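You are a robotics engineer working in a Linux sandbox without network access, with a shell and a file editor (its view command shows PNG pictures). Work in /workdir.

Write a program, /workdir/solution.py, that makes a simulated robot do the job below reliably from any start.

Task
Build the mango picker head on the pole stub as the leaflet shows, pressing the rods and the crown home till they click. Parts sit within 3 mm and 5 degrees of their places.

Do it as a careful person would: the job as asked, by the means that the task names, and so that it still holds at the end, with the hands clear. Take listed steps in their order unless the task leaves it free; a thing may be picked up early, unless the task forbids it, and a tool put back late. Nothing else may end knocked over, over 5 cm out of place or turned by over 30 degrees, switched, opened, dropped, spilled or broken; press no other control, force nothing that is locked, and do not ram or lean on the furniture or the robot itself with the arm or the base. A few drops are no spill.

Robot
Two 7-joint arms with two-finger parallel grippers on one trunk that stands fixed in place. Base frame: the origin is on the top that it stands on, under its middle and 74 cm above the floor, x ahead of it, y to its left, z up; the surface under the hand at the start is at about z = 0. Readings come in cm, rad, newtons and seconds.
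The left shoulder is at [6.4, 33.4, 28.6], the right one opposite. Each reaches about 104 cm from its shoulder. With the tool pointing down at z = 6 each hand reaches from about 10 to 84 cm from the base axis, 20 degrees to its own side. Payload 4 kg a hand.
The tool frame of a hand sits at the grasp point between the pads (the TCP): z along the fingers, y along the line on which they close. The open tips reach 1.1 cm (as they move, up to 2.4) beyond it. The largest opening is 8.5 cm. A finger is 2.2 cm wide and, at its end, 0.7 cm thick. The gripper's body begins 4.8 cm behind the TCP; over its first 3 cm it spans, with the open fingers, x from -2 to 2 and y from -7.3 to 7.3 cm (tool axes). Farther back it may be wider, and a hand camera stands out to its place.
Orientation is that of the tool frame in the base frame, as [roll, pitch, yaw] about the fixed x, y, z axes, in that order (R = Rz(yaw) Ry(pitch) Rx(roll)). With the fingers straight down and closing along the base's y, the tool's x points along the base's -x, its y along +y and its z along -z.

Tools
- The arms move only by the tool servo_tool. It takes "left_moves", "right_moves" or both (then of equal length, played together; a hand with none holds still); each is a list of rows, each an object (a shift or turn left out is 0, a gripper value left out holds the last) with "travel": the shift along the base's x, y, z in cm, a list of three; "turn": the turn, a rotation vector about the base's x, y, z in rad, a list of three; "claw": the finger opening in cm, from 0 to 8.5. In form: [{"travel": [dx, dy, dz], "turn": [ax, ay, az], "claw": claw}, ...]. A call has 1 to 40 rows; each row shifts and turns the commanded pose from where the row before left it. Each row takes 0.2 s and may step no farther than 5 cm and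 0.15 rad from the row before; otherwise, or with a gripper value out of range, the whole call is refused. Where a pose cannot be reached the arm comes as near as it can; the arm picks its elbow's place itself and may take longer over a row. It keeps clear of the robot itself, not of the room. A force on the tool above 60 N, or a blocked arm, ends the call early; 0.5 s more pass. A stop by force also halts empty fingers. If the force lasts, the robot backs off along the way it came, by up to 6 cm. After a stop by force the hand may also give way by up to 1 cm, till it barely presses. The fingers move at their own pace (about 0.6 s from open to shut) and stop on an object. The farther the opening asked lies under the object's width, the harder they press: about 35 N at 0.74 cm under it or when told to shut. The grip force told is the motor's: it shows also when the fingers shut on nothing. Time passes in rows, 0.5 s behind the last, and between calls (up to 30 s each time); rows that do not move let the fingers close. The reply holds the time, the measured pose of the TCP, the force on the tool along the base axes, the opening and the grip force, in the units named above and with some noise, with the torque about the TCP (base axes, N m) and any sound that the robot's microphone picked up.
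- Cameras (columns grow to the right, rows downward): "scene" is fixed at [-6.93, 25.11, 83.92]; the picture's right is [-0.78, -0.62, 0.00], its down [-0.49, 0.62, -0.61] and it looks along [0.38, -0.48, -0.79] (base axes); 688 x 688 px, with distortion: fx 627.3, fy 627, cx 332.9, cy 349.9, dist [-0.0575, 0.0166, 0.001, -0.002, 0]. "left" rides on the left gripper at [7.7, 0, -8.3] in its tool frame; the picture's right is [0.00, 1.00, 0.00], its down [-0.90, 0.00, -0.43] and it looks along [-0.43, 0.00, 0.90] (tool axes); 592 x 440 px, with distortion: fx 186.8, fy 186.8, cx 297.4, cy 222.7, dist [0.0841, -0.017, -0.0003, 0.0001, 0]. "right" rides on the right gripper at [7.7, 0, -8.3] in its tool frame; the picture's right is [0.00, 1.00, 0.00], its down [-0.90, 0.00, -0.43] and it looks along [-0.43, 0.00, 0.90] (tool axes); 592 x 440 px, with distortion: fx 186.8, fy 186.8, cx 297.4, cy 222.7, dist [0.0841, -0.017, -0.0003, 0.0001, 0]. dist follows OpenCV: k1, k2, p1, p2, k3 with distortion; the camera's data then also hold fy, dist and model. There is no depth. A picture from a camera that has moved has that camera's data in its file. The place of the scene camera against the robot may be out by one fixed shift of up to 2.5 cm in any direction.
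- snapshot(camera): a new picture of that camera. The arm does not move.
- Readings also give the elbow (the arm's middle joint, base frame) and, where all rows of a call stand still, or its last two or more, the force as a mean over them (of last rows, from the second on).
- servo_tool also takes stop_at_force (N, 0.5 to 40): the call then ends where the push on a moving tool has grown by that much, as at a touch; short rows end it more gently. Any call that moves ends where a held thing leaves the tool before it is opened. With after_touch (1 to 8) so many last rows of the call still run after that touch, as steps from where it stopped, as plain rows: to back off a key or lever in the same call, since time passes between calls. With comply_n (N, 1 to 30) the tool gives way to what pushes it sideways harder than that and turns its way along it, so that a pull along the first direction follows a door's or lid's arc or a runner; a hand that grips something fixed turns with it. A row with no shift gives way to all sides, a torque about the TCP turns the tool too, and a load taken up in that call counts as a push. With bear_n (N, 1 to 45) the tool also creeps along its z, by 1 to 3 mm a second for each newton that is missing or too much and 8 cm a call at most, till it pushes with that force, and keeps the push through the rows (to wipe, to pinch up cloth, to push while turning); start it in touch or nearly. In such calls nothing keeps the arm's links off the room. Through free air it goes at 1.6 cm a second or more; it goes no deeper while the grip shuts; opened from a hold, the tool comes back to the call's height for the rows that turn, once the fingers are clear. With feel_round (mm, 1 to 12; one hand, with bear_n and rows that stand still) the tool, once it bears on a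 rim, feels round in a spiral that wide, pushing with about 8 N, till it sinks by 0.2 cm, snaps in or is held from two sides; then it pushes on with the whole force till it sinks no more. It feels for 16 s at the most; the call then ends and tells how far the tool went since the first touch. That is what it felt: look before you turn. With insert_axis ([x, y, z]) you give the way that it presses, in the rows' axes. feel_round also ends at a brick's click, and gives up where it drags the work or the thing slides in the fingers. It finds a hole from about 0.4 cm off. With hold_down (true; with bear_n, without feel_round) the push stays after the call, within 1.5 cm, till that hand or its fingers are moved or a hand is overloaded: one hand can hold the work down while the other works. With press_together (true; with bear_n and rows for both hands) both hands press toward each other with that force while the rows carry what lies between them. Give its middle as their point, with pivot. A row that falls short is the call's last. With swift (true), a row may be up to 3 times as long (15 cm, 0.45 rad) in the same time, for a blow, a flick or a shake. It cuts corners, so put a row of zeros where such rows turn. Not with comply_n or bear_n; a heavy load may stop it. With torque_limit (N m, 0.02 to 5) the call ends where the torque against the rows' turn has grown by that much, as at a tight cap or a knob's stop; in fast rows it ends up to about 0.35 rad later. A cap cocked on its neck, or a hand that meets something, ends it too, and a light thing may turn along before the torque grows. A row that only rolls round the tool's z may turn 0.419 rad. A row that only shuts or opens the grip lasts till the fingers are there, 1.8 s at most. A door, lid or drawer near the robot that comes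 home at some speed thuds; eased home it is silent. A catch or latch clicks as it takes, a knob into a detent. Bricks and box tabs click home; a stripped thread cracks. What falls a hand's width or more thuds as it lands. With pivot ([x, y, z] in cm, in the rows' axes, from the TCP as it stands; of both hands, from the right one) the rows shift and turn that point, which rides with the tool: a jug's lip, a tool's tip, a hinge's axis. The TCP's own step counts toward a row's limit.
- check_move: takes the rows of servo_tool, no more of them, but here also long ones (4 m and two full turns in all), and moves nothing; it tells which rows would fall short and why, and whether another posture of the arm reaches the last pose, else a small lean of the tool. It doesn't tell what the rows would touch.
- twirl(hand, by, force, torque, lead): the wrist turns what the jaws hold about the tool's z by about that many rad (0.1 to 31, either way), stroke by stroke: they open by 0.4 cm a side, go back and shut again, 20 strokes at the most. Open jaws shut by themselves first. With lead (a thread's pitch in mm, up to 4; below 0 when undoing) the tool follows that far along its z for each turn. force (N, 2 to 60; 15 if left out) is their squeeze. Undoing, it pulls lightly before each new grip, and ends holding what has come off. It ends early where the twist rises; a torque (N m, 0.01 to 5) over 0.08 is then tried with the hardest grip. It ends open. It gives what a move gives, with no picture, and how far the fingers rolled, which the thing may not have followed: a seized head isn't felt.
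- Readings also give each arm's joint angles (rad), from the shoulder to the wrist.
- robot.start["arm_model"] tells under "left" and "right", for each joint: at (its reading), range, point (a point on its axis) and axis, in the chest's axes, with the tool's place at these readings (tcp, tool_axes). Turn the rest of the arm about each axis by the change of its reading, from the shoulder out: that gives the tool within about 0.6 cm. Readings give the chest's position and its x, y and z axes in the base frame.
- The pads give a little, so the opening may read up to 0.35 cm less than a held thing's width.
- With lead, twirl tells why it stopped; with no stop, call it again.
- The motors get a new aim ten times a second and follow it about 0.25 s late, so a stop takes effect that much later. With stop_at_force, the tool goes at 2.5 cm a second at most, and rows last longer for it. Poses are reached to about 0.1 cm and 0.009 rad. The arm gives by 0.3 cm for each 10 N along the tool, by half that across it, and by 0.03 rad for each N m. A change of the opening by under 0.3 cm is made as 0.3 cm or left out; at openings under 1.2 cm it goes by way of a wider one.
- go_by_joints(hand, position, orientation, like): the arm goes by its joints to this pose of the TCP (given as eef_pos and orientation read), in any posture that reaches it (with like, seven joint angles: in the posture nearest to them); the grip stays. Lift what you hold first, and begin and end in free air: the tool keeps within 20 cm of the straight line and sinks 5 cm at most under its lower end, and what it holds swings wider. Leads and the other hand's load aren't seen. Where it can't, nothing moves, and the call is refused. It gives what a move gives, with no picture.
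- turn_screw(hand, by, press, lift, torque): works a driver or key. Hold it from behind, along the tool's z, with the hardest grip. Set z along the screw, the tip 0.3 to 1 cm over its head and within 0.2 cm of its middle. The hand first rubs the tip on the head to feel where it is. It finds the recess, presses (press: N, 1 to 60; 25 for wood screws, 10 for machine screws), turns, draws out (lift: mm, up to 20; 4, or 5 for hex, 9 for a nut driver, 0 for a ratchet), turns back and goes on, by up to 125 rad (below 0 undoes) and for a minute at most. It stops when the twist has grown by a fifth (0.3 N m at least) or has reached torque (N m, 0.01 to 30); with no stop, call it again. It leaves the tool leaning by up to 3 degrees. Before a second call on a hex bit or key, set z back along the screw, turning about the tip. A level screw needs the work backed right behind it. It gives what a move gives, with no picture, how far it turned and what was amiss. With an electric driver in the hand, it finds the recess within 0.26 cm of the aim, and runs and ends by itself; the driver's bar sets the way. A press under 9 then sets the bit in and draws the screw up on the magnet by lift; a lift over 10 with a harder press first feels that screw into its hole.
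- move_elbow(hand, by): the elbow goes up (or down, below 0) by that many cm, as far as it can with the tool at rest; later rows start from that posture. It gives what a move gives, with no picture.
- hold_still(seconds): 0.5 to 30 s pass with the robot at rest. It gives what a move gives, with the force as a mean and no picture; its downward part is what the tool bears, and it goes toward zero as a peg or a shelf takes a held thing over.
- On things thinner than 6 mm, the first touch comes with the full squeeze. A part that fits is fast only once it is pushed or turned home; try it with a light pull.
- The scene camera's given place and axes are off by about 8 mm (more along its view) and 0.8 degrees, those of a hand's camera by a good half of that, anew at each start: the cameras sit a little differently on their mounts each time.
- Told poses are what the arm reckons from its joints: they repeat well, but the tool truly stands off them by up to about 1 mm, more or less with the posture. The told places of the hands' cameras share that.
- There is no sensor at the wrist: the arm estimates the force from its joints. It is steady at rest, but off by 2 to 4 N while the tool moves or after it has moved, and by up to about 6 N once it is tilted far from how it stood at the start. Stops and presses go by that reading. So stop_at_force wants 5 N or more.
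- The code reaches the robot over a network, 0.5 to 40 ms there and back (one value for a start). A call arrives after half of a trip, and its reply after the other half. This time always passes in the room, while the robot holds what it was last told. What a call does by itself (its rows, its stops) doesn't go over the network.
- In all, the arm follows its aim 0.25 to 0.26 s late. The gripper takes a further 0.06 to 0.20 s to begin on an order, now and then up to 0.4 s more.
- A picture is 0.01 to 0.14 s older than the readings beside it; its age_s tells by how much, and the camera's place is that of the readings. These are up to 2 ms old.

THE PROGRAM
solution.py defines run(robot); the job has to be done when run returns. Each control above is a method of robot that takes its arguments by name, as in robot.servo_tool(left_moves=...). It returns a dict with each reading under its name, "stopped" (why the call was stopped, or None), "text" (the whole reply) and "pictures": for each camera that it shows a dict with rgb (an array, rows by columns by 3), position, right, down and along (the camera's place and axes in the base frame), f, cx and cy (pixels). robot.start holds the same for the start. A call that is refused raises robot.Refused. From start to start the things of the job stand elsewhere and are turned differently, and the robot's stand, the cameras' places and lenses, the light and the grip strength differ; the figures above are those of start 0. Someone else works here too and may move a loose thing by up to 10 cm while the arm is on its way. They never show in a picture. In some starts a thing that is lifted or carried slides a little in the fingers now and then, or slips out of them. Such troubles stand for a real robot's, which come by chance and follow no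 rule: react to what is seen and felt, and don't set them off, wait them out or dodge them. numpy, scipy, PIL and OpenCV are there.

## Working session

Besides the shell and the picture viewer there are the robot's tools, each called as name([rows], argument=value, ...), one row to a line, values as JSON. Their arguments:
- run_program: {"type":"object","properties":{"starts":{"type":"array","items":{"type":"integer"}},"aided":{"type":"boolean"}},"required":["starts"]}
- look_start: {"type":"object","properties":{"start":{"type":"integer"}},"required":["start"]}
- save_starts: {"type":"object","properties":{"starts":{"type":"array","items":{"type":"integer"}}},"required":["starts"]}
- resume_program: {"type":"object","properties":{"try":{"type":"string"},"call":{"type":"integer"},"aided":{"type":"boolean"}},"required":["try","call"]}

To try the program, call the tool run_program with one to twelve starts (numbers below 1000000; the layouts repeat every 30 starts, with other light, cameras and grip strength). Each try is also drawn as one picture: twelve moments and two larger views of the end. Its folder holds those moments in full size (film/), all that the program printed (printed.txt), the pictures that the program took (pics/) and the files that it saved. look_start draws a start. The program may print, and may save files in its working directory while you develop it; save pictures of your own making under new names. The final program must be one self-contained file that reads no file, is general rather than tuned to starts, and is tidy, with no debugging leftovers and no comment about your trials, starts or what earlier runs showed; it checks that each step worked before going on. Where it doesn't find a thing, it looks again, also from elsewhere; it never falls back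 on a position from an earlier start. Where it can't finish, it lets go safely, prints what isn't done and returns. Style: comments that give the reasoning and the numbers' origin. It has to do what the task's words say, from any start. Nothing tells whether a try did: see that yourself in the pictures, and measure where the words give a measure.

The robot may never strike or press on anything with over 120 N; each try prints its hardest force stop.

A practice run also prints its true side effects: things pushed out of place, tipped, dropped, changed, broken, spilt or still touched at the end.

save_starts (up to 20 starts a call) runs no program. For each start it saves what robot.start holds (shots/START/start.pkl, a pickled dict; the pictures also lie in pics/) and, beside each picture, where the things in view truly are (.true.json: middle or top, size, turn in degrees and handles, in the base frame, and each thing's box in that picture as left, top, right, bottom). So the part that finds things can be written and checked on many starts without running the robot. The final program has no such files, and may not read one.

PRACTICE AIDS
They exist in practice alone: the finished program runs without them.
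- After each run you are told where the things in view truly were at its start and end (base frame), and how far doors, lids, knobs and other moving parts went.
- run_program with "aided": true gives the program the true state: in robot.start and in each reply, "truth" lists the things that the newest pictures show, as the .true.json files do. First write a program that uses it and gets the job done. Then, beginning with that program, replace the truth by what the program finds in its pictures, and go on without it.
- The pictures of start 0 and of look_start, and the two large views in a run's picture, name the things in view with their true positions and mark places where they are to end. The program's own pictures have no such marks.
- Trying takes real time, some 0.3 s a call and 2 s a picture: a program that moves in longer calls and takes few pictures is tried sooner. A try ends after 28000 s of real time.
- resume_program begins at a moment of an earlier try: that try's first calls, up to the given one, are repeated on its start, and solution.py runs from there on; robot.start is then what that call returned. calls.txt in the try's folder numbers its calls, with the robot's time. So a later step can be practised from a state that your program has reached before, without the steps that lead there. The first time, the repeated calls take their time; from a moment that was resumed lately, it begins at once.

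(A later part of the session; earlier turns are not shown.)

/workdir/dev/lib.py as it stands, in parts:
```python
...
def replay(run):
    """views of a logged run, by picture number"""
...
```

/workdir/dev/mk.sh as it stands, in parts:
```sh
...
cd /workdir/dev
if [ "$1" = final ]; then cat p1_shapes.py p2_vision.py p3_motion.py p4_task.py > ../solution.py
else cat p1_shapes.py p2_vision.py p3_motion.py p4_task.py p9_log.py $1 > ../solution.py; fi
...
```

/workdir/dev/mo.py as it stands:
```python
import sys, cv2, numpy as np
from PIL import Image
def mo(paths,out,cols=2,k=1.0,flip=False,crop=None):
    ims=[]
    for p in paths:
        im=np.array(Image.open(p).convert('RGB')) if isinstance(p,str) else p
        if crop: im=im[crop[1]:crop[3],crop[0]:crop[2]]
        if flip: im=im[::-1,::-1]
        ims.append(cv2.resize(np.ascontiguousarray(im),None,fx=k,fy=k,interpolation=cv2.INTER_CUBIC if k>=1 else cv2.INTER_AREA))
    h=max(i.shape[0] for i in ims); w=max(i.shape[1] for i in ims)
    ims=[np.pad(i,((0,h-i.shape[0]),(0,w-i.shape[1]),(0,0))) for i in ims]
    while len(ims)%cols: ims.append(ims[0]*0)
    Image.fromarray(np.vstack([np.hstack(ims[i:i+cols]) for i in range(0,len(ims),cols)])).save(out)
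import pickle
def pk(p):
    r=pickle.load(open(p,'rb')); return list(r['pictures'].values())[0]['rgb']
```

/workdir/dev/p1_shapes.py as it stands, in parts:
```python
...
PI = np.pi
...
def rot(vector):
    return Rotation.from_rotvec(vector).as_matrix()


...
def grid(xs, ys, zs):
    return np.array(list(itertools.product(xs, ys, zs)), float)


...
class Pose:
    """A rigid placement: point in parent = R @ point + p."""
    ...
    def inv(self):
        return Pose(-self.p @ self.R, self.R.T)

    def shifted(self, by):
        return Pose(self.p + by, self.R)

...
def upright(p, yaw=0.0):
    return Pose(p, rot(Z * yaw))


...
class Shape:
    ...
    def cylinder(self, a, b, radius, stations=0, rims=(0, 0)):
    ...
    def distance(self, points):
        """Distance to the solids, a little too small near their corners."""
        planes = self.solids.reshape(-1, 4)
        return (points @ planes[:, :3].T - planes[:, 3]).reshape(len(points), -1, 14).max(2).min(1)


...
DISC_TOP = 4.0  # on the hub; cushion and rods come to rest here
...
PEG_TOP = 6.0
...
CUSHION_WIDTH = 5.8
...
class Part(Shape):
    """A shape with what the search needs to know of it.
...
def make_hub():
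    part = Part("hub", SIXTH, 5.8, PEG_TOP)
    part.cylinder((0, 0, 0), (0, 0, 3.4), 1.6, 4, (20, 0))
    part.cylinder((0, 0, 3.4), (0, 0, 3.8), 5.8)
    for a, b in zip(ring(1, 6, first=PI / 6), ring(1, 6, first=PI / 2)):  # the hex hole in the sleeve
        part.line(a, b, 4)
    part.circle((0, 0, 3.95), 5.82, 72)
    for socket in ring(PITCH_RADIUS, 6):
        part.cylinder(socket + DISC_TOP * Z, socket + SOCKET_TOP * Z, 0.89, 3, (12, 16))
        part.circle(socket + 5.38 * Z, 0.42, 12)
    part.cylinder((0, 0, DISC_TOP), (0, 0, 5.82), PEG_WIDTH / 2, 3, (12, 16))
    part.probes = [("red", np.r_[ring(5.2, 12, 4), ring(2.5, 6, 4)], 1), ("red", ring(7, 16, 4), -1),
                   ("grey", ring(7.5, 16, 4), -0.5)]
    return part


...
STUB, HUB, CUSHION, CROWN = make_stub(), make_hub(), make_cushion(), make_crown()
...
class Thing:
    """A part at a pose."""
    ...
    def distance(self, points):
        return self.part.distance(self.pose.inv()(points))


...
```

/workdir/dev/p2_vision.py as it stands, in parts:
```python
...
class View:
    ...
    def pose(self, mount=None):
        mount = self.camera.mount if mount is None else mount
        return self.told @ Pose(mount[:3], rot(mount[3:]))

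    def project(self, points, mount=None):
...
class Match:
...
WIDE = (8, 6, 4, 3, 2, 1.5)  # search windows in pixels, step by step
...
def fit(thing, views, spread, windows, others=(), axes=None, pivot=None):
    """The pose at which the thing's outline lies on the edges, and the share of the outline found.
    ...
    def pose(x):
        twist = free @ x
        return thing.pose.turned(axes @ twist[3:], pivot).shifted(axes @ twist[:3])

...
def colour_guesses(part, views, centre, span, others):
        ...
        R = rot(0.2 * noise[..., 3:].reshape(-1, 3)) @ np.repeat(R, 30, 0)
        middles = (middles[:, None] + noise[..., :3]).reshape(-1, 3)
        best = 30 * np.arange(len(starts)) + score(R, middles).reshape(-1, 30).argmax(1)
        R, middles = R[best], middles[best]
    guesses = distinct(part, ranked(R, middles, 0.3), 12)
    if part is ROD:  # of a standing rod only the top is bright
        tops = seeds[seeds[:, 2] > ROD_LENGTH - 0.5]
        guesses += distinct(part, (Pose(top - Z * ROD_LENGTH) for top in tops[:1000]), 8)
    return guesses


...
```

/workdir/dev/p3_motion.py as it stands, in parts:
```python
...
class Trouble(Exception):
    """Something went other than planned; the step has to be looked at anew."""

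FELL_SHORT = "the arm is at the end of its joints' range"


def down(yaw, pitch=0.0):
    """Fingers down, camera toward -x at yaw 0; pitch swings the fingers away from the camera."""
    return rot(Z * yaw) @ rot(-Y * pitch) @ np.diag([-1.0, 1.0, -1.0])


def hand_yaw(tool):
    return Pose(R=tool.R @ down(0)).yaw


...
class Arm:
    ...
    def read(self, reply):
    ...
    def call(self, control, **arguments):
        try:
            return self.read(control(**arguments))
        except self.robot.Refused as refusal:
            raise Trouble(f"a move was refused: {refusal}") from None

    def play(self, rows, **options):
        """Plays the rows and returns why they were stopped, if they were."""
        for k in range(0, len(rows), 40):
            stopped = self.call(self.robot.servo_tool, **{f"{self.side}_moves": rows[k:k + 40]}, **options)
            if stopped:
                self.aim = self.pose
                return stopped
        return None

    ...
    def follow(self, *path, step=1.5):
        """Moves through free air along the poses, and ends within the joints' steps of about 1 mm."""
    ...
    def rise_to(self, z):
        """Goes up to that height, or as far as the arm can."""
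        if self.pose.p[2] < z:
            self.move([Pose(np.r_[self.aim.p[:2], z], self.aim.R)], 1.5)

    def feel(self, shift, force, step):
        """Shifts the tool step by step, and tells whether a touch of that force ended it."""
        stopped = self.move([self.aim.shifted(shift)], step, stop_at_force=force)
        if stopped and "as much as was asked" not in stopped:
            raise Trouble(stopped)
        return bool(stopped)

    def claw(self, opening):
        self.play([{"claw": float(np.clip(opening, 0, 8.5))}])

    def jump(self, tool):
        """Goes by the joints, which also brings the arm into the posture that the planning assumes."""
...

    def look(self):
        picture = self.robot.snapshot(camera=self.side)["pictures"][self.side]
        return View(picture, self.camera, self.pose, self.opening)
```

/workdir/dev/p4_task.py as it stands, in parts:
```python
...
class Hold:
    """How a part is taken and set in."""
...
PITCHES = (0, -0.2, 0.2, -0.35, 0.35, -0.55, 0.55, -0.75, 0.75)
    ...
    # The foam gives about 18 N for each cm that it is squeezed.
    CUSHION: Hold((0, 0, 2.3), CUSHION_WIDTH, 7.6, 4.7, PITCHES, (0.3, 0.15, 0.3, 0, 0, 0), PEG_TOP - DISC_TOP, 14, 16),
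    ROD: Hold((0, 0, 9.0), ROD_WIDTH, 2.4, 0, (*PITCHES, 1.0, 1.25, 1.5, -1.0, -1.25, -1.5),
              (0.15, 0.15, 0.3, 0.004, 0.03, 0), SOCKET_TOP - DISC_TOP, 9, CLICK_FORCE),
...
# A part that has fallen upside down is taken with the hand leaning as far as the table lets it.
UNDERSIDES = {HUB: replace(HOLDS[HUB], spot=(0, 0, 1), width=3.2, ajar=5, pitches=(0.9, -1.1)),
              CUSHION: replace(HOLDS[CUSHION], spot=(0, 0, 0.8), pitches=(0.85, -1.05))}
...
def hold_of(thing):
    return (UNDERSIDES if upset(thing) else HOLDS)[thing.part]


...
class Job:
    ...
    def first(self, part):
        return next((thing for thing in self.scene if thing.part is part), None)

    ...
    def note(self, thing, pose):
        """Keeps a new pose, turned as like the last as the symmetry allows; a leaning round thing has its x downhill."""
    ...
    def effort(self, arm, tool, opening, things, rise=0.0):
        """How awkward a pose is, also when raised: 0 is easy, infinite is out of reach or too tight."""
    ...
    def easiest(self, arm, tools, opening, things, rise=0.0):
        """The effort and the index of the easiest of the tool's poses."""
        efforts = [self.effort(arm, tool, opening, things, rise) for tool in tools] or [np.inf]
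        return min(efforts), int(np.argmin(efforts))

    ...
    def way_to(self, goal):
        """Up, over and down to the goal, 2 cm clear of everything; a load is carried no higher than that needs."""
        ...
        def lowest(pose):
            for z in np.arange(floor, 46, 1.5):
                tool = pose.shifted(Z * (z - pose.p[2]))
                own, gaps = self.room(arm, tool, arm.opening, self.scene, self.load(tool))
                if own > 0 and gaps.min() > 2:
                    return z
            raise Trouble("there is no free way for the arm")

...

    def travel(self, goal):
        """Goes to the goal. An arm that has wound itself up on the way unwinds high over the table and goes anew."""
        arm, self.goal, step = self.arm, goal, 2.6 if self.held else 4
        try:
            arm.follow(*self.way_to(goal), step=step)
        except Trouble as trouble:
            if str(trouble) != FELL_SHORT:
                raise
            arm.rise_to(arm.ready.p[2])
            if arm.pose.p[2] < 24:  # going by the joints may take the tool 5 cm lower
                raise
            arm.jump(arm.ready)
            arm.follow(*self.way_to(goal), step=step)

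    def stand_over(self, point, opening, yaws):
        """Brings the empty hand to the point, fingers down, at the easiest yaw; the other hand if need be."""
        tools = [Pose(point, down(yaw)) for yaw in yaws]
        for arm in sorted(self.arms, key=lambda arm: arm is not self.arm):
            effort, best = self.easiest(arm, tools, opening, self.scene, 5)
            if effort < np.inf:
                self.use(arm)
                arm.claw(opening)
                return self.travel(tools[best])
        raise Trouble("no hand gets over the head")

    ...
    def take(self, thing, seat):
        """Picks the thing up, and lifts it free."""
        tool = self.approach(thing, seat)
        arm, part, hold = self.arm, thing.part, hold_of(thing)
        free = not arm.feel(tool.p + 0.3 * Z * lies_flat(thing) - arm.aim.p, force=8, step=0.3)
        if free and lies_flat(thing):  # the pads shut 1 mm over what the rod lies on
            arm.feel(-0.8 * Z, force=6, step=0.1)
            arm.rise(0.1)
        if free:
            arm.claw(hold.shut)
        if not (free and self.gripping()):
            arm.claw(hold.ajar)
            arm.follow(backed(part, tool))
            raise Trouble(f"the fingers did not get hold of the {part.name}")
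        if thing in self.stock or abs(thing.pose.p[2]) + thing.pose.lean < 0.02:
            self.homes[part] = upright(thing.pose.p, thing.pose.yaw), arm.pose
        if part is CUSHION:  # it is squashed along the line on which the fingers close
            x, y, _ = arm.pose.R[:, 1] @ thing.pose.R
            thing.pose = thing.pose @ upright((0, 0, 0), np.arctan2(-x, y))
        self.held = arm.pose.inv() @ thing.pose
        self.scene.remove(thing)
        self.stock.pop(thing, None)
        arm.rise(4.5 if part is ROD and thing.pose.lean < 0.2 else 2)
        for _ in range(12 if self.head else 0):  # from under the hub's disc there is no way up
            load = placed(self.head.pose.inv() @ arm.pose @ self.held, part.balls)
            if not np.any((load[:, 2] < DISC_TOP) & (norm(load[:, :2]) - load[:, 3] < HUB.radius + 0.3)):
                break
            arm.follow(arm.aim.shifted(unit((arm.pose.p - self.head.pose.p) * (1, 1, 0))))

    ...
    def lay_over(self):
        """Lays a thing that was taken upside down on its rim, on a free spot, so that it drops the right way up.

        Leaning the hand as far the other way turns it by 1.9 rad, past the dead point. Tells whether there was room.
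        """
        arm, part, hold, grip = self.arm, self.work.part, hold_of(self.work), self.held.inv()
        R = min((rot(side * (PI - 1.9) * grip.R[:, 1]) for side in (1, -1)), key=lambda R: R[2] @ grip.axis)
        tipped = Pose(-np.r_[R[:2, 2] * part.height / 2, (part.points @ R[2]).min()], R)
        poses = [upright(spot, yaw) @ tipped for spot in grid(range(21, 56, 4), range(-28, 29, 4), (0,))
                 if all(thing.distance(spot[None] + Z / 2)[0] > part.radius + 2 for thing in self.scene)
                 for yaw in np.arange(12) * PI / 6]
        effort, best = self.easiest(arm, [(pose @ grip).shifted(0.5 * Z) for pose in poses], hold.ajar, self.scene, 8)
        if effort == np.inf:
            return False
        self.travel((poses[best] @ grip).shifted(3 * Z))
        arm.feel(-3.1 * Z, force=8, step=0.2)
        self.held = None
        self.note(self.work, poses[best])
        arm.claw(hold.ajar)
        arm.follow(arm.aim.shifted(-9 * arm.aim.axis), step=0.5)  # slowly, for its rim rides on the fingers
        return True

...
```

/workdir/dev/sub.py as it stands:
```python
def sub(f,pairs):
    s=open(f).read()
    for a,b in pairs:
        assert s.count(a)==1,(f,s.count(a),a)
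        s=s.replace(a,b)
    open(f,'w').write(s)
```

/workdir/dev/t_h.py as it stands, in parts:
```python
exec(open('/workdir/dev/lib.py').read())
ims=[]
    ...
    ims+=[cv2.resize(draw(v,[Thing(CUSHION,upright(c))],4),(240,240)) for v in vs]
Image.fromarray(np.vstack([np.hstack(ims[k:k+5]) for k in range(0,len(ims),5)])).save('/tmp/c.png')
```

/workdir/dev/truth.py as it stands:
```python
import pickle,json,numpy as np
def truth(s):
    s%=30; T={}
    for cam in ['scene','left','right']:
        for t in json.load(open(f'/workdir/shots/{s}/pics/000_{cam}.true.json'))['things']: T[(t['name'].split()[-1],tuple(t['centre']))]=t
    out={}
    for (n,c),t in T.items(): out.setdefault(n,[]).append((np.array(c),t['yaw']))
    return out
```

```bash
cd /workdir/runs; echo 5:; grep -B9 -m1 "did not get hold" 022_start5/log.txt | cut -c1-200; echo 0:; grep -B9 -m1 "did not get hold" 022_start0/log.txt | cut -c1-200; echo 13:; sed -n '/> set_in\|el\[/p' 022_start13/log.txt | sed -n 24,42p | cut -c1-290; echo 7:; tail -42 022_start7/log.txt | head -14 | cut -c1-200
```

```text
5:
   #55 t144 l servo 1  p[43.92, 16.59, 10.13] F[-3.1, 0.3, -2.8] w5.0/0.0 el[35.39, 14.81, 52.5] q3 -0.56 q7 0.26  
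  PIC 20 #56 left w 5.0 mount [0.0089, -0.13, -0.4142, 0.0007, 0.0002, 0.0022] tool [43.92, 16.59, 10.13] [-1.3778, 1.882, 0.6651]
> refresh  hub #56
  fit hub q0.61 [46.03, 22.94, 6.0] yaw -106.8 lean 180.0 moved [0.02, 0.07, 0.0] | err [0.03, 0.04, 0.0] dyaw 1.2 tilt 180 z [0.0, 6.0]
   #57 t145 l servo 1  p[44.0, 16.68, 10.15] F[-2.9, -0.8, -2.4] w5.0/0.1 el[35.5, 14.92, 52.51] q3 -0.56 q7 0.26  
   #58 t150 l servo 24 {'stop_at_force': 8} p[45.67, 21.93, 5.82] F[-0.9, -2.2, -2.4] w5.0/0.0 el[38.01, 16.99, 50.7] q3 -0.52 q7 0.20  
   #59 t152 l servo 1 {'claw': 0.0} p[45.7, 21.92, 5.84] F[-0.9, -1.9, -2.7] w3.51/34.6 el[38.01, 16.99, 50.7] q3 -0.52 q7 0.20  
   #60 t152 l servo 1 {'claw': 5.0} p[45.71, 21.92, 5.84] F[-0.6, -2.0, -2.7] w5.03/0.1 el[38.01, 16.99, 50.7] q3 -0.52 q7 0.20  
   #61 t154 l servo 5  p[44.09, 16.58, 10.26] F[-1.1, -1.0, -1.9] w5.03/0.1 el[35.4, 14.79, 52.59] q3 -0.56 q7 0.26  
  TROUBLE in take: the fingers did not get hold of the hub
0:
  PIC 20 #57 left w 5.0 mount [0.0689, -0.3957, 0.4153, -0.0052, -0.0018, -0.0001] tool [50.36, 15.29, 10.19] [-1.4531, 1.8314, 0.6949]
> refresh  hub #57
  fit hub q0.58 [51.95, 21.59, 6.0] yaw -103.5 lean 180.0 moved [0.03, -0.02, 0.0] | err [-0.05, -0.21, -0.0] dyaw 0.5 tilt 180 z [0.0, 6.0]
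   #58 t142 l servo 1  p[50.41, 15.24, 10.18] F[-1.5, -1.3, 0.8] w5.0/0.0 el[26.51, 4.42, 51.6] q3 0.27 q7 0.75  
   #59 t147 l servo 24 {'stop_at_force': 8} p[51.58, 20.58, 5.8] F[-1.0, -2.1, 0.4] w5.0/0.1 el[28.6, 4.69, 50.11] q3 0.31 q7 0.72  
   #60 t149 l servo 1 {'claw': 0.0} p[51.63, 20.56, 5.83] F[-1.6, -0.4, 0.4] w3.51/35.2 el[28.6, 4.69, 50.11] q3 0.31 q7 0.72  
   #61 t150 l servo 1 {'claw': 5.0} p[51.63, 20.56, 5.83] F[-1.5, -0.7, 0.4] w5.03/0.1 el[28.6, 4.69, 49.99] q3 0.31 q7 0.72  
   #62 t152 l servo 5  p[50.29, 15.13, 10.2] F[-2.1, -1.0, 0.3] w5.03/0.1 el[26.29, 4.21, 51.6] q3 0.28 q7 0.76  
   #63 t152 l servo 1  p[50.42, 15.27, 10.21] F[-1.8, -0.9, 0.3] w5.03/0.1 el[26.4, 4.5, 51.81] q3 0.28 q7 0.77  
  TROUBLE in take: the fingers did not get hold of the hub
13:
   #37 t96 l servo 1 {'claw': 0.0} p[9.72, 15.94, 6.3] F[-2.7, -0.6, 0.5] w1.76/41.1 el[38.7, 21.6, 52.5] q3 -0.49 q7 -0.51  
   #38 t97 l servo 2  p[9.78, 15.99, 8.2] F[-3.0, -0.8, -3.0] w1.76/41.5 el[37.6, 22.51, 54.29] q3 -0.51 q7 -0.51  
   #39 t98 l servo 1  p[9.9, 16.11, 8.27] F[-3.7, -1.2, -2.4] w1.76/40.8 el[37.42, 22.6, 54.6] q3 -0.51 q7 -0.51  
   #40 t108 l servo 40  p[39.33, 14.35, 10.38] F[0.6, 0.2, -1.7] w1.76/40.7 el[47.3, 30.68, 36.49] q3 -1.67 q7 3.06 {'left hand out of reach, approached as far as the arm can': 'row 40 (row 40: joint 6, 7 at its end (1 is at the shoulder); short by 0.4 cm and 0.052 rad)'} 
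   #41 t109 l servo 20  p[39.15, 14.39, 11.78] F[-0.9, -0.8, -1.7] w1.76/40.9 el[47.0, 30.71, 37.7] q3 -1.68 q7 3.06 {'left hand out of reach, approached as far as the arm can': 'row 2 (row 2: joint 6, 7 at its end (1 is at the shoulder); short by 1.5 cm and 0.0 rad)'} 
   #42 t110 l servo 3  p[38.97, 14.36, 13.05] F[-0.2, -0.9, -1.7] w1.76/40.6 el[46.71, 30.81, 39.31] q3 -1.68 q7 3.06 {'left hand out of reach, approached as far as the arm can': 'row 2 (row 2: joint 6, 7 at its end (1 is at the shoulder); short by 1.3 cm and 0.0 rad)'} 
> set_in  #42
   #43 t111 l servo 14  p[38.43, 12.57, 12.92] F[-0.6, 1.1, -1.0] w1.76/41.1 el[47.31, 31.91, 36.59] q3 -1.80 q7 3.06 {'left hand out of reach, approached as far as the arm can': 'row 3 (row 3: joint 6, 7 at its end (1 is at the shoulder); short by 1.8 cm and 0.122 rad)'} 
   #44 t112 l servo 19  p[38.26, 12.59, 14.34] F[-0.8, -0.4, -2.5] w1.76/41.2 el[47.08, 31.9, 37.8] q3 -1.82 q7 3.06 {'left hand out of reach, approached as far as the arm can': 'row 2 (row 2: joint 6, 7 at its end (1 is at the shoulder); short by 1.5 cm and 0.0 rad)'} 
   #45 t113 l servo 3  p[38.13, 12.68, 15.53] F[-1.0, -0.5, -2.5] w1.76/40.8 el[46.7, 32.08, 39.22] q3 -1.82 q7 3.06 {'left hand out of reach, approached as far as the arm can': 'row 2 (row 2: joint 6, 7 at its end (1 is at the shoulder); short by 1.3 cm and 0.0 rad)'} 
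   #46 t115 l servo 18  p[32.26, 10.81, 13.3] F[0.6, -0.5, -0.2] w1.76/40.6 el[47.88, 31.39, 32.1] q3 -2.04 q7 3.06 {'left hand out of reach, approached as far as the arm can': 'row 4 (row 4: joint 6, 7 at its end (1 is at the shoulder); short by 1.0 cm and 0.07 rad)'} 
   #47 t116 l servo 18  p[32.14, 10.79, 16.22] F[0.2, -0.8, -1.0] w1.76/40.6 el[47.61, 31.22, 34.92] q3 -2.08 q7 3.06 {'left hand out of reach, approached as far as the arm can': 'row 3 (row 3: joint 6, 7 at its end (1 is at the shoulder); short by 1.5 cm and 0.0 rad)'} 
   #48 t117 l servo 3  p[31.98, 10.78, 17.6] F[0.9, -0.6, -0.6] w1.76/40.2 el[47.38, 31.2, 36.19] q3 -2.09 q7 3.06 {'left hand out of reach, approached as far as the arm can': 'row 2 (row 2: joint 6, 7 at its end (1 is at the shoulder); short by 1.1 cm and 0.0 rad)'} 
> set_in  #48
   #49 t118 l servo 13  p[31.9, 10.74, 17.25] F[1.1, -0.7, 0.3] w1.76/40.7 el[47.42, 31.2, 36.01] q3 -2.09 q7 3.06 {'left hand out of reach, approached as far as the arm can': 'row 2 (row 2: joint 6, 7 at its end (1 is at the shoulder); short by 1.3 cm and 0.122 rad)'} 
   #50 t119 l servo 16  p[31.77, 10.75, 18.65] F[0.2, -1.5, -0.4] w1.76/40.9 el[47.21, 31.31, 37.21] q3 -2.10 q7 3.05 {'left hand out of reach, approached as far as the arm can': 'row 2 (row 2: joint 6, 7 at its end (1 is at the shoulder); short by 1.5 cm and 0.0 rad)'} 
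   #51 t120 l servo 3  p[31.59, 10.75, 19.9] F[0.3, -0.8, 0.0] w1.76/41.2 el[46.91, 31.49, 38.6] q3 -2.11 q7 3.06 {'left hand out of reach, approached as far as the arm can': 'row 2 (row 2: joint 6, 7 at its end (1 is at the shoulder); short by 1.3 cm and 0.0 rad)'} 
   #52 t121 l servo 18  p[28.15, 10.27, 12.49] F[0.2, -1.0, 0.8] w1.76/40.9 el[48.01, 30.0, 27.7] q3 -2.18 q7 3.06 {'left hand out of reach, approached as far as the arm can': 'row 6 (row 6: joint 6, 7 at its end (1 is at the shoulder); short by 1.2 cm and 0.07 rad)'} 
   #53 t123 l servo 19  p[28.02, 10.25, 18.25] F[1.4, 0.2, -0.2] w1.76/40.1 el[47.7, 29.98, 33.39] q3 -2.25 q7 3.06 {'left hand out of reach, approached as far as the arm can': 'row 5 (row 5: joint 6, 7 at its end (1 is at the shoulder); short by 1.5 cm and 0.0 rad)'} 
7:
> recover  #64
   #65 t141 l servo 1 {'claw': 7.0} p[45.28, -28.03, 7.59] F[0.5, 2.2, -2.1] w6.99/0.0 el[3.49, -8.69, 33.7] q3 0.49 q7 -2.39  
> search cushion #65
   #66 t145 l servo 17  p[45.33, -28.04, 31.92] F[-0.8, 1.5, -0.9] w6.99/0.0 el[3.5, -2.61, 50.91] q3 0.50 q7 -2.05  
  TROUBLE in search: there is no free way for the arm
Mishap with the cushion: there is no free way for the arm
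> recover  #66
> search cushion #66
   #67 t146 l servo 1  p[45.33, -28.04, 31.88] F[-0.7, 1.5, -1.0] w6.99/0.1 el[3.49, -2.59, 50.79] q3 0.50 q7 -2.05  
  TROUBLE in search: there is no free way for the arm
Mishap with the cushion: there is no free way for the arm
> recover  #67
> search cushion #67
   #68 t146 l servo 1  p[45.33, -28.04, 31.89] F[-0.7, 1.3, -0.9] w6.99/0.1 el[3.49, -2.59, 50.79] q3 0.50 q7 -2.05  
```

```bash
cd /workdir/dev; grep -A1 "fallen cushion" ../runs/022_start5/log.txt ../runs/022_start0/log.txt -h | grep -A1 "tilt [89]" | cut -c1-200; grep -B14 "fallen cushion.*lean 5[57]" ../runs/022_start5/log.txt | grep PIC | cut -c1-10 | tr '\n' ' ';  grep -B14 -m1 "fallen cushion" ../runs/022_start0/log.txt | grep PIC | cut -c1-10 | tr '\n' ' '
cat > t_s.py <<'E'
exec(open('/workdir/dev/lib.py').read())
ims=[]
for run,ns,c in (('022_start5',eval(sys.argv[1]),(53.9,28.4,0)),('022_start0',eval(sys.argv[2]),(42,16.5,0))):
    g=replay(run); vs=[g(n) for n in ns]
    for v in vs:
        u=v.project(np.array([c])+2.9*Z)[0].astype(int); im=v.rgb[max(u[1]-35,0):u[1]+35,max(u[0]-35,0):u[0]+35]
        ims.append(cv2.resize((255*(im/255.)**.6).astype(np.uint8),(200,200),interpolation=cv2.INTER_CUBIC))
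Image.fromarray(np.vstack([np.hstack(ims[k:k+6]) for k in range(0,len(ims),6)])).save('/tmp/c.png')
E
```

```text
  fallen cushion in 4 4.6s: [56.18, 28.69, 1.54] yaw -6.9 lean 56.9 | err [0.98, 0.16, -0.52] dyaw -0.0 tilt 87 z [-1.3, 7.0]
    cands 13 [(0.43, [54.3, 28.6, 2.5], 46), (0.43, [54.3, 28.5, 2.5], 45), (0.42, [54.9, 28.6, 2.4], 57), (0.42, [54.5, 28.6, 2.5], 51), (0.4, [54.6, 28.6, 2.5], 52), (0.4, [53.5, 28.4, 2.5], 43)]
--
  fallen cushion in 4 4.8s: [56.14, 28.14, 1.49] yaw 121.4 lean 54.9 | err [0.98, 0.08, -0.42] dyaw 0.0 tilt 90 z [-0.6, 6.3]
    cands 13 [(0.44, [54.9, 28.2, 2.4], 55), (0.43, [54.8, 28.2, 2.4], 53), (0.42, [54.9, 28.3, 2.3], 54), (0.4, [54.0, 28.3, 2.4], 143), (0.39, [53.8, 28.3, 2.4], 33), (0.38, [54.5, 28.2, 2.4], 47)]
--
  fallen cushion in 4 7.5s: [53.2, -27.03, 2.66] yaw -119.9 lean 86.9 | err [-0.01, 0.23, -0.05] dyaw 0.0 tilt 90 z [-0.6, 6.3]
    cands 13 [(0.78, [53.2, -28.6, 2.7], 93), (0.75, [53.2, -28.9, 2.8], 89), (0.45, [53.2, -28.6, 2.1], 15), (0.45, [53.2, -28.6, 2.0], 13), (0.44, [53.2, -28.5, 2.8], 41), (0.44, [53.2, -28.5, 2.7],
--
  fallen cushion in 4 6.2s: [53.21, -27.31, 2.77] yaw -57.3 lean 88.7 | err [-0.01, -0.06, 0.01] dyaw -0.0 tilt 90 z [-0.6, 6.3]
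    cands 13 [(0.74, [53.2, -28.9, 2.8], 89), (0.74, [53.2, -28.9, 2.8], 89), (0.74, [53.2, -28.9, 2.8], 89), (0.46, [53.2, -28.6, 2.9], 40), (0.46, [53.2, -28.6, 2.8], 40), (0.43, [53.2, -28.6, 2.2],
--
  fallen cushion in 4 5.3s: [43.34, 16.81, 2.75] yaw -57.1 lean 91.1 | err [-0.19, 0.07, -0.08] dyaw 0.0 tilt 90 z [-0.6, 6.3]
    cands 13 [(0.68, [41.8, 16.6, 2.7], 91), (0.63, [42.0, 16.6, 2.8], 97), (0.45, [41.9, 16.6, 2.1], 27), (0.45, [41.9, 16.6, 2.0], 27), (0.44, [42.5, 16.7, 2.4], 46), (0.44, [42.5, 16.7, 2.4], 46)]
--
  fallen cushion in 4 5.2s: [52.52, 28.51, 2.72] yaw 68.3 lean 88.6 | err [0.17, -0.16, -0.14] dyaw 0.0 tilt 87 z [-1.3, 7.0]
    cands 13 [(0.7, [54.1, 28.5, 2.8], 89), (0.69, [54.1, 28.5, 2.7], 89), (0.67, [53.8, 28.5, 2.7], 96), (0.44, [54.3, 28.5, 2.5], 44), (0.43, [55.0, 28.6, 2.4], 59), (0.41, [53.4, 28.5, 2.3], 42)]
--
  fallen cushion in 4 5.6s: [52.51, 28.5, 2.7] yaw 1.0 lean 88.2 | err [0.16, -0.17, -0.15] dyaw 0.0 tilt 87 z [-1.3, 7.0]
    cands 13 [(0.72, [54.1, 28.5, 2.8], 88), (0.43, [54.9, 28.6, 2.4], 58), (0.43, [54.2, 28.6, 2.4], 44), (0.43, [54.2, 28.5, 2.5], 44), (0.41, [53.9, 28.6, 2.6], 40), (0.41, [53.6, 28.6, 2.3], 39)]
--
  fallen cushion in 4 7.9s: [52.52, 28.51, 2.77] yaw -109.1 lean 88.3 | err [0.17, -0.18, -0.09] dyaw 0.0 tilt 87 z [-1.3, 7.0]
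    cands 13 [(0.71, [54.1, 28.5, 2.8], 88), (0.71, [54.1, 28.5, 2.8], 88), (0.46, [54.3, 28.5, 2.5], 45), (0.46, [54.2, 28.6, 2.6], 46), (0.45, [53.8, 28.5, 2.6], 36), (0.42, [54.9, 28.6, 2.4], 57)]
--
  fallen cushion in 4 5.7s: [52.51, 28.5, 2.69] yaw 47.6 lean 88.3 | err [0.16, -0.17, -0.17] dyaw 0.0 tilt 87 z [-1.3, 7.0]
    cands 13 [(0.69, [54.1, 28.5, 2.7], 88), (0.69, [54.1, 28.5, 2.7], 88), (0.69, [53.8, 28.5, 2.7], 95), (0.45, [54.3, 28.5, 2.4], 45), (0.42, [54.9, 28.5, 2.4], 57), (0.42, [54.9, 28.5, 2.4], 57)]
--
  fallen cushion in 4 6.2s: [52.5, 28.53, 2.67] yaw 0.3 lean 87.5 | err [0.14, -0.16, -0.16] dyaw -0.0 tilt 87 z [-1.3, 7.0]
    cands 13 [(0.73, [54.0, 28.5, 2.7], 87), (0.47, [54.3, 28.5, 2.6], 46), (0.47, [54.3, 28.5, 2.5], 46), (0.46, [54.3, 28.6, 2.6], 48), (0.43, [54.7, 28.6, 2.4], 53), (0.43, [54.0, 28.6, 2.3], 14)]
  PIC 39 #   PIC 40 #   PIC 41 #   PIC 42 # 
```

```bash
cd /workdir/dev; python3 - <<'E'
from sub import sub
s=open('p4_task.py').read()
a=s.index('        arm, part, hold, grip = self.arm, self.work.part, hold_of(self.work), self.held.inv()')
b=s.index('        arm.claw(hold.ajar)\n        arm.follow(arm.aim.shifted(-9')
s=s[:a]+'''        arm, part, hold = self.arm, self.work.part, hold_of(self.work)
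        pitch = np.arcsin(self.held.R[0, 2])
        hand = Pose(R=down(0, pitch - 1.9 * np.sign(pitch)))
        points = (hand @ self.held)(part.points)
        hand = hand.shifted(-np.r_[points.mean(0)[:2], points[:, 2].min() - 0.5])
        tools = [upright(spot, yaw) @ hand for spot in grid(range(21, 56, 4), range(-28, 29, 4), (0,))
                 if all(thing.distance(spot[None] + Z / 2)[0] > part.radius + 2 for thing in self.scene)
                 for yaw in np.arange(12) * PI / 6]
        # It is then taken anew from its other side, with the hand leaning about as it did at first.
        efforts = [self.effort(arm, tool, hold.ajar, self.scene, 8)
                   + min(self.effort(arm, Pose(tool.p, down(hand_yaw(tool), pitch)), hold.ajar, self.scene, 13), 10)
                   for tool in tools]
        if min(efforts, default=np.inf) == np.inf:
            return False
        self.travel(tools[np.argmin(efforts)].shifted(2.5 * Z))
        arm.feel(-3.1 * Z, force=8, step=0.2)
        self.note(self.work, arm.pose @ self.held)
        self.held = None
'''+s[b:]
a=s.index('    def travel(self, goal):'); b=s.index('    def stand_over(')
s=s[:a]+'''    def travel(self, goal):
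        """Goes to the goal. The arm picks its elbow's place itself, and may have to be brought back into shape."""
        arm, self.goal = self.arm, goal
        for remedy in (arm.lift_elbow, arm.lift_elbow, arm.unwind, None):
            try:
                return arm.follow(*self.way_to(goal), step=2.6 if self.held else 4)
            except Cramped:
                if not remedy:
                    raise
                remedy()

'''+s[b:]
open('p4_task.py','w').write(s)
sub('p4_task.py',[
('raise Trouble("there is no free way for the arm")','raise Cramped("there is no free way for the arm")'),
('''        efforts = [self.effort(arm, tool, opening, things, rise) for tool in tools] or [np.inf]
''','''        efforts = [self.effort(arm, tool, opening, things, rise) for tool in tools]
'''),
('width=3.2, ajar=5,','width=3.6, ajar=5.4,'),
('''    CUSHION: Hold((0, 0, 2.3), CUSHION_WIDTH, 7.6, 4.7, PITCHES, (0.3, 0.15, 0.3, 0, 0, 0), PEG_TOP - DISC_TOP, 14, 16),
''','''    CUSHION: Hold((0, 0, 2.3), CUSHION_WIDTH, 7.6, 4.7, (*PITCHES, -1.0), (0.3, 0.15, 0.3, 0, 0, 0),
                  PEG_TOP - DISC_TOP, 14, 16),
'''),
])
sub('p3_motion.py',[
('''FELL_SHORT = "the arm is at the end of its joints' range"
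''','''class Cramped(Trouble):
    """The arm cannot go on from the posture that it is in."""


FELL_SHORT = "the arm is at the end of its joints' range"
'''),
('''            if stopped:
                raise Trouble(stopped)
            miss''','''            if stopped:
                raise (Cramped if stopped == FELL_SHORT else Trouble)(stopped)
            miss'''),
('''    def look(self):''','''    def lift_elbow(self):
        """Takes the elbow as high as it goes, which is the posture that the planning assumes."""
        self.call(self.robot.move_elbow, hand=self.side, by=30)
        self.aim = self.pose

    def unwind(self):
        """Starts afresh from high over the table, provided that the hand gets clear of the things first."""
        self.rise_to(self.ready.p[2])
        if self.pose.p[2] > 24:
            self.jump(self.ready)

    def look(self):'''),
])
sub('p1_shapes.py',[('part.cylinder((0, 0, 0), (0, 0, 3.4), 1.6, 4, (20, 0))','part.cylinder((0, 0, 0), (0, 0, 3.4), 1.8, 4, (20, 0))')])
sub('p2_vision.py',[
('''    return guesses
''','''    if part is CUSHION and guesses:  # its dark blot tells little of which way it has rolled
        rolled = Pose(R=rot(Y * PI / 2)) @ Pose(-middle)
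        guesses += [upright(guesses[0](middle), yaw) @ rolled for yaw in np.arange(8) * PI / 8]
    return guesses
'''),
])
E
cat > t_r.py <<'E'
exec(open('/workdir/dev/lib.py').read())
g=replay('022_start5'); vs=[g(n) for n in (19,20)]
for r in (1.6,1.7,1.75,1.8,1.9):
    p=Part('s',0,r,6); p.cylinder((0,0,2.6),(0,0,6),r,6,(0,30))
    print(r,fit(Thing(p,upright((46,22.9,0))),vs,(.3,.3,.2,0,0,0),WIDE[2:])[1])
E
export OMP_NUM_THREADS=1; python3 t_r.py; ./mk.sh x_flip.py
```

```text
1.6 0.5756334357989601
1.7 0.7873290814656235
1.75 0.8084966596805866
1.8 0.7818046595622886
1.9 0.6205285880412299
1773 ../solution.py
```

run_program(starts=[5,0,13,7], aided=true)

```text
start 5: the program ran to its end; ended at 356 s after 140 calls; force stops 0; side effects: none; picture: runs/023_start5/film.png
truly, at the start (base frame, cm): picker hub middle [29.6, 5.4, 3.0], turned 175.0 degrees; fruit cushion middle [44.6, 1.7, 1.6], turned 139.0 degrees; basket rod middle [33.6, -17.6, 6.3], turned -96.0 degrees; basket rod middle [33.0, -22.5, 6.3], turned -96.0 degrees; basket rod middle [32.4, -27.5, 6.3], turned -96.0 degrees; basket rod middle [39.0, -18.2, 6.3], turned -96.0 degrees; basket rod middle [38.5, -23.2, 6.3], turned -96.0 degrees; basket rod middle [37.9, -28.1, 6.3], turned -96.0 degrees; finger crown middle [22.0, 24.3, 3.5], turned 40.0 degrees; rod block middle [35.7, -22.8, 1.7], turned -96.0 degrees; leaflet middle [67.9, -4.1, 13.3], turned -79.0 degrees
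truly, at the end (base frame, cm): picker hub middle [34.0, -5.0, 8.0], turned -90.0 degrees; fruit cushion middle [34.0, -5.0, 10.6], turned 70.0 degrees; basket rod middle [33.6, -17.6, 6.3], turned -96.0 degrees; basket rod middle [33.0, -22.5, 6.3], turned -96.0 degrees; basket rod middle [32.4, -27.5, 6.3], turned -96.0 degrees; basket rod middle [39.0, -18.2, 6.3], turned -96.0 degrees; basket rod middle [38.5, -23.2, 6.3], turned -96.0 degrees; basket rod middle [37.9, -28.1, 6.3], turned -96.0 degrees; finger crown middle [22.0, 24.3, 3.5], turned 40.0 degrees
Mishap with the hub: stopped in row 14 (left hand): the held thing left the tool; the commanded pose is now the measured one
found hub: ([31.2, 8.5, 3.3], 38)  | err [0.07, 0.06, -0.01] dyaw 0.2 tilt 39 z [-2.7, 9.3]
!! INJECT flip cushion 5
Mishap with the cushion: INJECTED flip
found cushion: ([52.9, -24.9, 1.6], 180)  | err [0.14, 0.05, -0.05] dyaw 0.0 tilt 180 z [0.0, 3.1]
found cushion: ([47.9, 13.1, 2.9], 89)  | err [0.1, 0.23, -0.01] dyaw 0.0 tilt 87 z [-1.3, 7.0]
The picker head is built; the six rods and the crown clicked.
calls 140 pics 36 cpu 52

start 0: the program ran to its end; ended at 487 s after 182 calls; force stops 0; side effects: none; picture: runs/023_start0/film.png
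truly, at the start (base frame, cm): picker hub middle [48.5, -9.4, 3.0], turned 73.0 degrees; fruit cushion middle [15.4, 9.8, 1.6], turned 128.0 degrees; basket rod middle [22.0, -22.6, 6.3], turned -76.0 degrees; basket rod middle [23.3, -27.4, 6.3], turned -76.0 degrees; basket rod middle [24.5, -32.3, 6.3], turned -76.0 degrees; basket rod middle [27.4, -21.2, 6.3], turned -76.0 degrees; basket rod middle [28.6, -26.0, 6.3], turned -76.0 degrees; basket rod middle [29.9, -30.9, 6.3], turned -76.0 degrees; finger crown middle [20.3, -3.8, 3.5], turned 27.0 degrees; leaflet middle [68.0, -7.1, 13.3], turned -90.0 degrees; rod block middle [26.0, -26.7, 1.7], turned -76.0 degrees
truly, at the end (base frame, cm): picker hub middle [34.0, -5.0, 8.0], turned 90.0 degrees; fruit cushion middle [50.5, 6.9, 2.8], turned 69.0 degrees; basket rod middle [22.0, -22.6, 6.3], turned -76.0 degrees; basket rod middle [23.3, -27.4, 6.3], turned -76.0 degrees; basket rod middle [24.5, -32.3, 6.3], turned -76.0 degrees; basket rod middle [27.4, -21.2, 6.3], turned -76.0 degrees; basket rod middle [28.6, -26.0, 6.3], turned -76.0 degrees; basket rod middle [29.9, -30.9, 6.3], turned -76.0 degrees; finger crown middle [20.3, -3.8, 3.5], turned 27.0 degrees
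!! INJECT flip hub 3
Mishap with the hub: INJECTED flip
found hub: ([51.3, 13.7, 3.0], 180)  | err [0.06, -0.21, 0.0] dyaw 0.4 tilt 180 z [0.0, 6.0]
Mishap with the hub: the arm is at the end of its joints' range
found hub: ([48.7, -4.4, 3.4], 41)  | err [0.01, -0.17, 0.02] dyaw -7.9 tilt 42 z [-4.2, 11.0]
!! INJECT flip cushion 5
Mishap with the cushion: INJECTED flip
found cushion: ([50.5, 6.8, 2.9], 89)  | err [0.0, -0.13, 0.07] dyaw 0.0 tilt 90 z [-0.6, 6.3]
Mishap with the cushion: the cushion cannot be reached
found cushion: ([50.7, 6.7, 2.8], 93)  | err [0.22, -0.22, -0.04] dyaw -0.0 tilt 90 z [-0.6, 6.3]
Mishap with the cushion: the cushion cannot be reached
found cushion: ([50.7, 6.7, 2.8], 93)  | err [0.24, -0.2, 0.01] dyaw -0.0 tilt 90 z [-0.6, 6.3]
Mishap with the cushion: the cushion cannot be reached
found cushion: ([50.7, 6.7, 2.8], 93)  | err [0.22, -0.23, -0.01] dyaw -0.0 tilt 90 z [-0.6, 6.3]
Mishap with the cushion: the cushion cannot be reached
found cushion: ([50.7, 6.7, 2.8], 93)  | err [0.24, -0.21, -0.03] dyaw 0.0 tilt 90 z [-0.6, 6.3]
Mishap with the cushion: the cushion cannot be reached
found cushion: ([50.7, 6.7, 2.7], 93)  | err [0.23, -0.22, -0.06] dyaw -0.0 tilt 90 z [-0.6, 6.3]
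Mishap with the cushion: the cushion cannot be reached
found cushion: ([50.7, 6.7, 2.8], 93)  | err [0.22, -0.21, -0.0] dyaw 0.0 tilt 90 z [-0.6, 6.3]
Mishap with the cushion: the cushion cannot be reached
Stopped: the cushion could not be fitted in 8 tries. Not fitted: cushion
calls 182 pics 59 cpu 124

start 13: the program ran to its end; ended at 561 s after 210 calls; force stops 0; side effects: none; picture: runs/023_start13/film.png
truly, at the start (base frame, cm): picker hub middle [9.2, 16.4, 3.0], turned 14.0 degrees; fruit cushion middle [34.5, 6.0, 1.6], turned -74.0 degrees; basket rod middle [21.7, -16.4, 6.3], turned -98.0 degrees; basket rod middle [21.0, -21.3, 6.3], turned -98.0 degrees; basket rod middle [20.3, -26.3, 6.3], turned -98.0 degrees; basket rod middle [27.1, -17.1, 6.3], turned -98.0 degrees; basket rod middle [26.4, -22.1, 6.3], turned -98.0 degrees; basket rod middle [25.8, -27.0, 6.3], turned -98.0 degrees; finger crown middle [27.0, 26.8, 3.5], turned -175.0 degrees; leaflet middle [62.2, -10.3, 13.3], turned -85.0 degrees; rod block middle [23.7, -21.7, 1.7], turned -98.0 degrees
truly, at the end (base frame, cm): picker hub middle [29.0, -5.0, 8.0], turned -30.0 degrees; fruit cushion middle [43.1, 24.7, 2.9], turned -31.0 degrees; basket rod middle [21.7, -16.4, 6.3], turned -98.0 degrees; basket rod middle [21.0, -21.3, 6.3], turned -98.0 degrees; basket rod middle [20.3, -26.3, 6.3], turned -98.0 degrees; basket rod middle [27.1, -17.1, 6.3], turned -98.0 degrees; basket rod middle [26.4, -22.1, 6.3], turned -98.0 degrees; basket rod middle [25.8, -27.0, 6.3], turned -98.0 degrees; finger crown middle [27.0, 26.8, 3.5], turned -175.0 degrees
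!! INJECT flip hub 3
Mishap with the hub: INJECTED flip
found hub: ([51.1, 27.4, 3.3], 38)  | err [-0.15, 0.04, -0.01] dyaw 5.8 tilt 40 z [-4.1, 10.6]
Mishap with the hub: the arm is at the end of its joints' range
Mishap with the hub: the arm is at the end of its joints' range
found hub: ([8.9, 16.4, 3.0], 0)  | err [-0.23, -0.01, 0.0] dyaw -0.5 tilt 0 z [0.0, 6.0]
!! INJECT flip cushion 5
Mishap with the cushion: INJECTED flip
found cushion: ([43.0, 24.9, 2.6], 95)  | err [-0.09, 0.18, -0.33] dyaw 0.0 tilt 87 z [-1.3, 7.0]
Mishap with the cushion: the cushion cannot be reached
found cushion: ([43.1, 24.9, 2.6], 96)  | err [-0.03, 0.17, -0.29] dyaw 0.0 tilt 87 z [-1.3, 7.0]
Mishap with the cushion: the cushion cannot be reached
found cushion: ([43.1, 24.8, 2.6], 96)  | err [-0.03, 0.14, -0.3] dyaw -0.0 tilt 87 z [-1.3, 7.0]
Mishap with the cushion: the cushion cannot be reached
found cushion: ([43.1, 24.9, 2.6], 95)  | err [-0.01, 0.15, -0.3] dyaw 0.0 tilt 87 z [-1.3, 7.0]
Mishap with the cushion: the cushion cannot be reached
found cushion: ([43.1, 24.9, 2.6], 96)  | err [-0.02, 0.15, -0.32] dyaw 0.0 tilt 87 z [-1.3, 7.0]
Mishap with the cushion: the cushion cannot be reached
found cushion: ([43.1, 24.8, 2.6], 95)  | err [0.02, 0.12, -0.3] dyaw -0.0 tilt 87 z [-1.3, 7.0]
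Mishap with the cushion: the cushion cannot be reached
found cushion: ([43.1, 24.8, 2.6], 96)  | err [-0.03, 0.13, -0.33] dyaw 0.0 tilt 87 z [-1.3, 7.0]
Mishap with the cushion: the cushion cannot be reached
Stopped: the cushion could not be fitted in 8 tries. Not fitted: cushion
calls 210 pics 60 cpu 120

start 7: the program ran to its end; ended at 387 s after 179 calls; force stops 0; side effects: none; picture: runs/023_start7/film.png
truly, at the start (base frame, cm): picker hub middle [17.7, -2.7, 3.0], turned 154.0 degrees; fruit cushion middle [42.3, 1.0, 1.6], turned -96.0 degrees; basket rod middle [38.4, -7.6, 6.3], turned -103.0 degrees; basket rod middle [37.3, -12.5, 6.3], turned -103.0 degrees; basket rod middle [36.2, -17.3, 6.3], turned -103.0 degrees; basket rod middle [43.8, -8.8, 6.3], turned -103.0 degrees; basket rod middle [42.7, -13.7, 6.3], turned -103.0 degrees; basket rod middle [41.6, -18.6, 6.3], turned -103.0 degrees; finger crown middle [30.1, 20.6, 3.5], turned 72.0 degrees; leaflet middle [66.7, 0.5, 13.3], turned -89.0 degrees; rod block middle [40.0, -13.1, 1.7], turned -103.0 degrees
truly, at the end (base frame, cm): picker hub middle [34.0, 5.0, 8.0], turned 150.0 degrees; fruit cushion middle [34.0, 5.0, 10.6], turned 99.0 degrees; basket rod middle [38.4, -7.6, 6.3], turned -103.0 degrees; basket rod middle [37.3, -12.5, 6.3], turned -103.0 degrees; basket rod middle [36.2, -17.3, 6.3], turned -103.0 degrees; basket rod middle [43.8, -8.8, 6.3], turned -103.0 degrees; basket rod middle [42.7, -13.7, 6.3], turned -103.0 degrees; basket rod middle [41.6, -18.6, 6.3], turned -103.0 degrees; finger crown middle [30.1, 20.6, 3.5], turned 72.0 degrees; rod block middle [40.0, -13.1, 1.7], turned -103.0 degrees
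Mishap with the hub: there is no free way for the arm
!! INJECT flip cushion 5
Mishap with the cushion: INJECTED flip
found cushion: ([46.1, -28.4, 1.6], 180)  | err [0.0, -0.1, -0.05] dyaw -0.0 tilt 180 z [0.0, 3.1]
Mishap with the cushion: the arm is at the end of its joints' range
found cushion: ([49.3, 7.0, 2.6], 87)  | err [-0.06, 0.14, -0.21] dyaw 0.0 tilt 90 z [-0.6, 6.3]
Mishap with the cushion: the cushion is not in the fingers as it was taken
Mishap with the cushion: the cushion is not in the fingers as it was taken
found cushion: ([41.7, 0.7, 1.5], 0)  | err [0.01, -0.09, -0.05] dyaw -0.0 tilt 0 z [0.0, 3.1]
The picker head is built; the six rods and the crown clicked.
calls 179 pics 42 cpu 50
```

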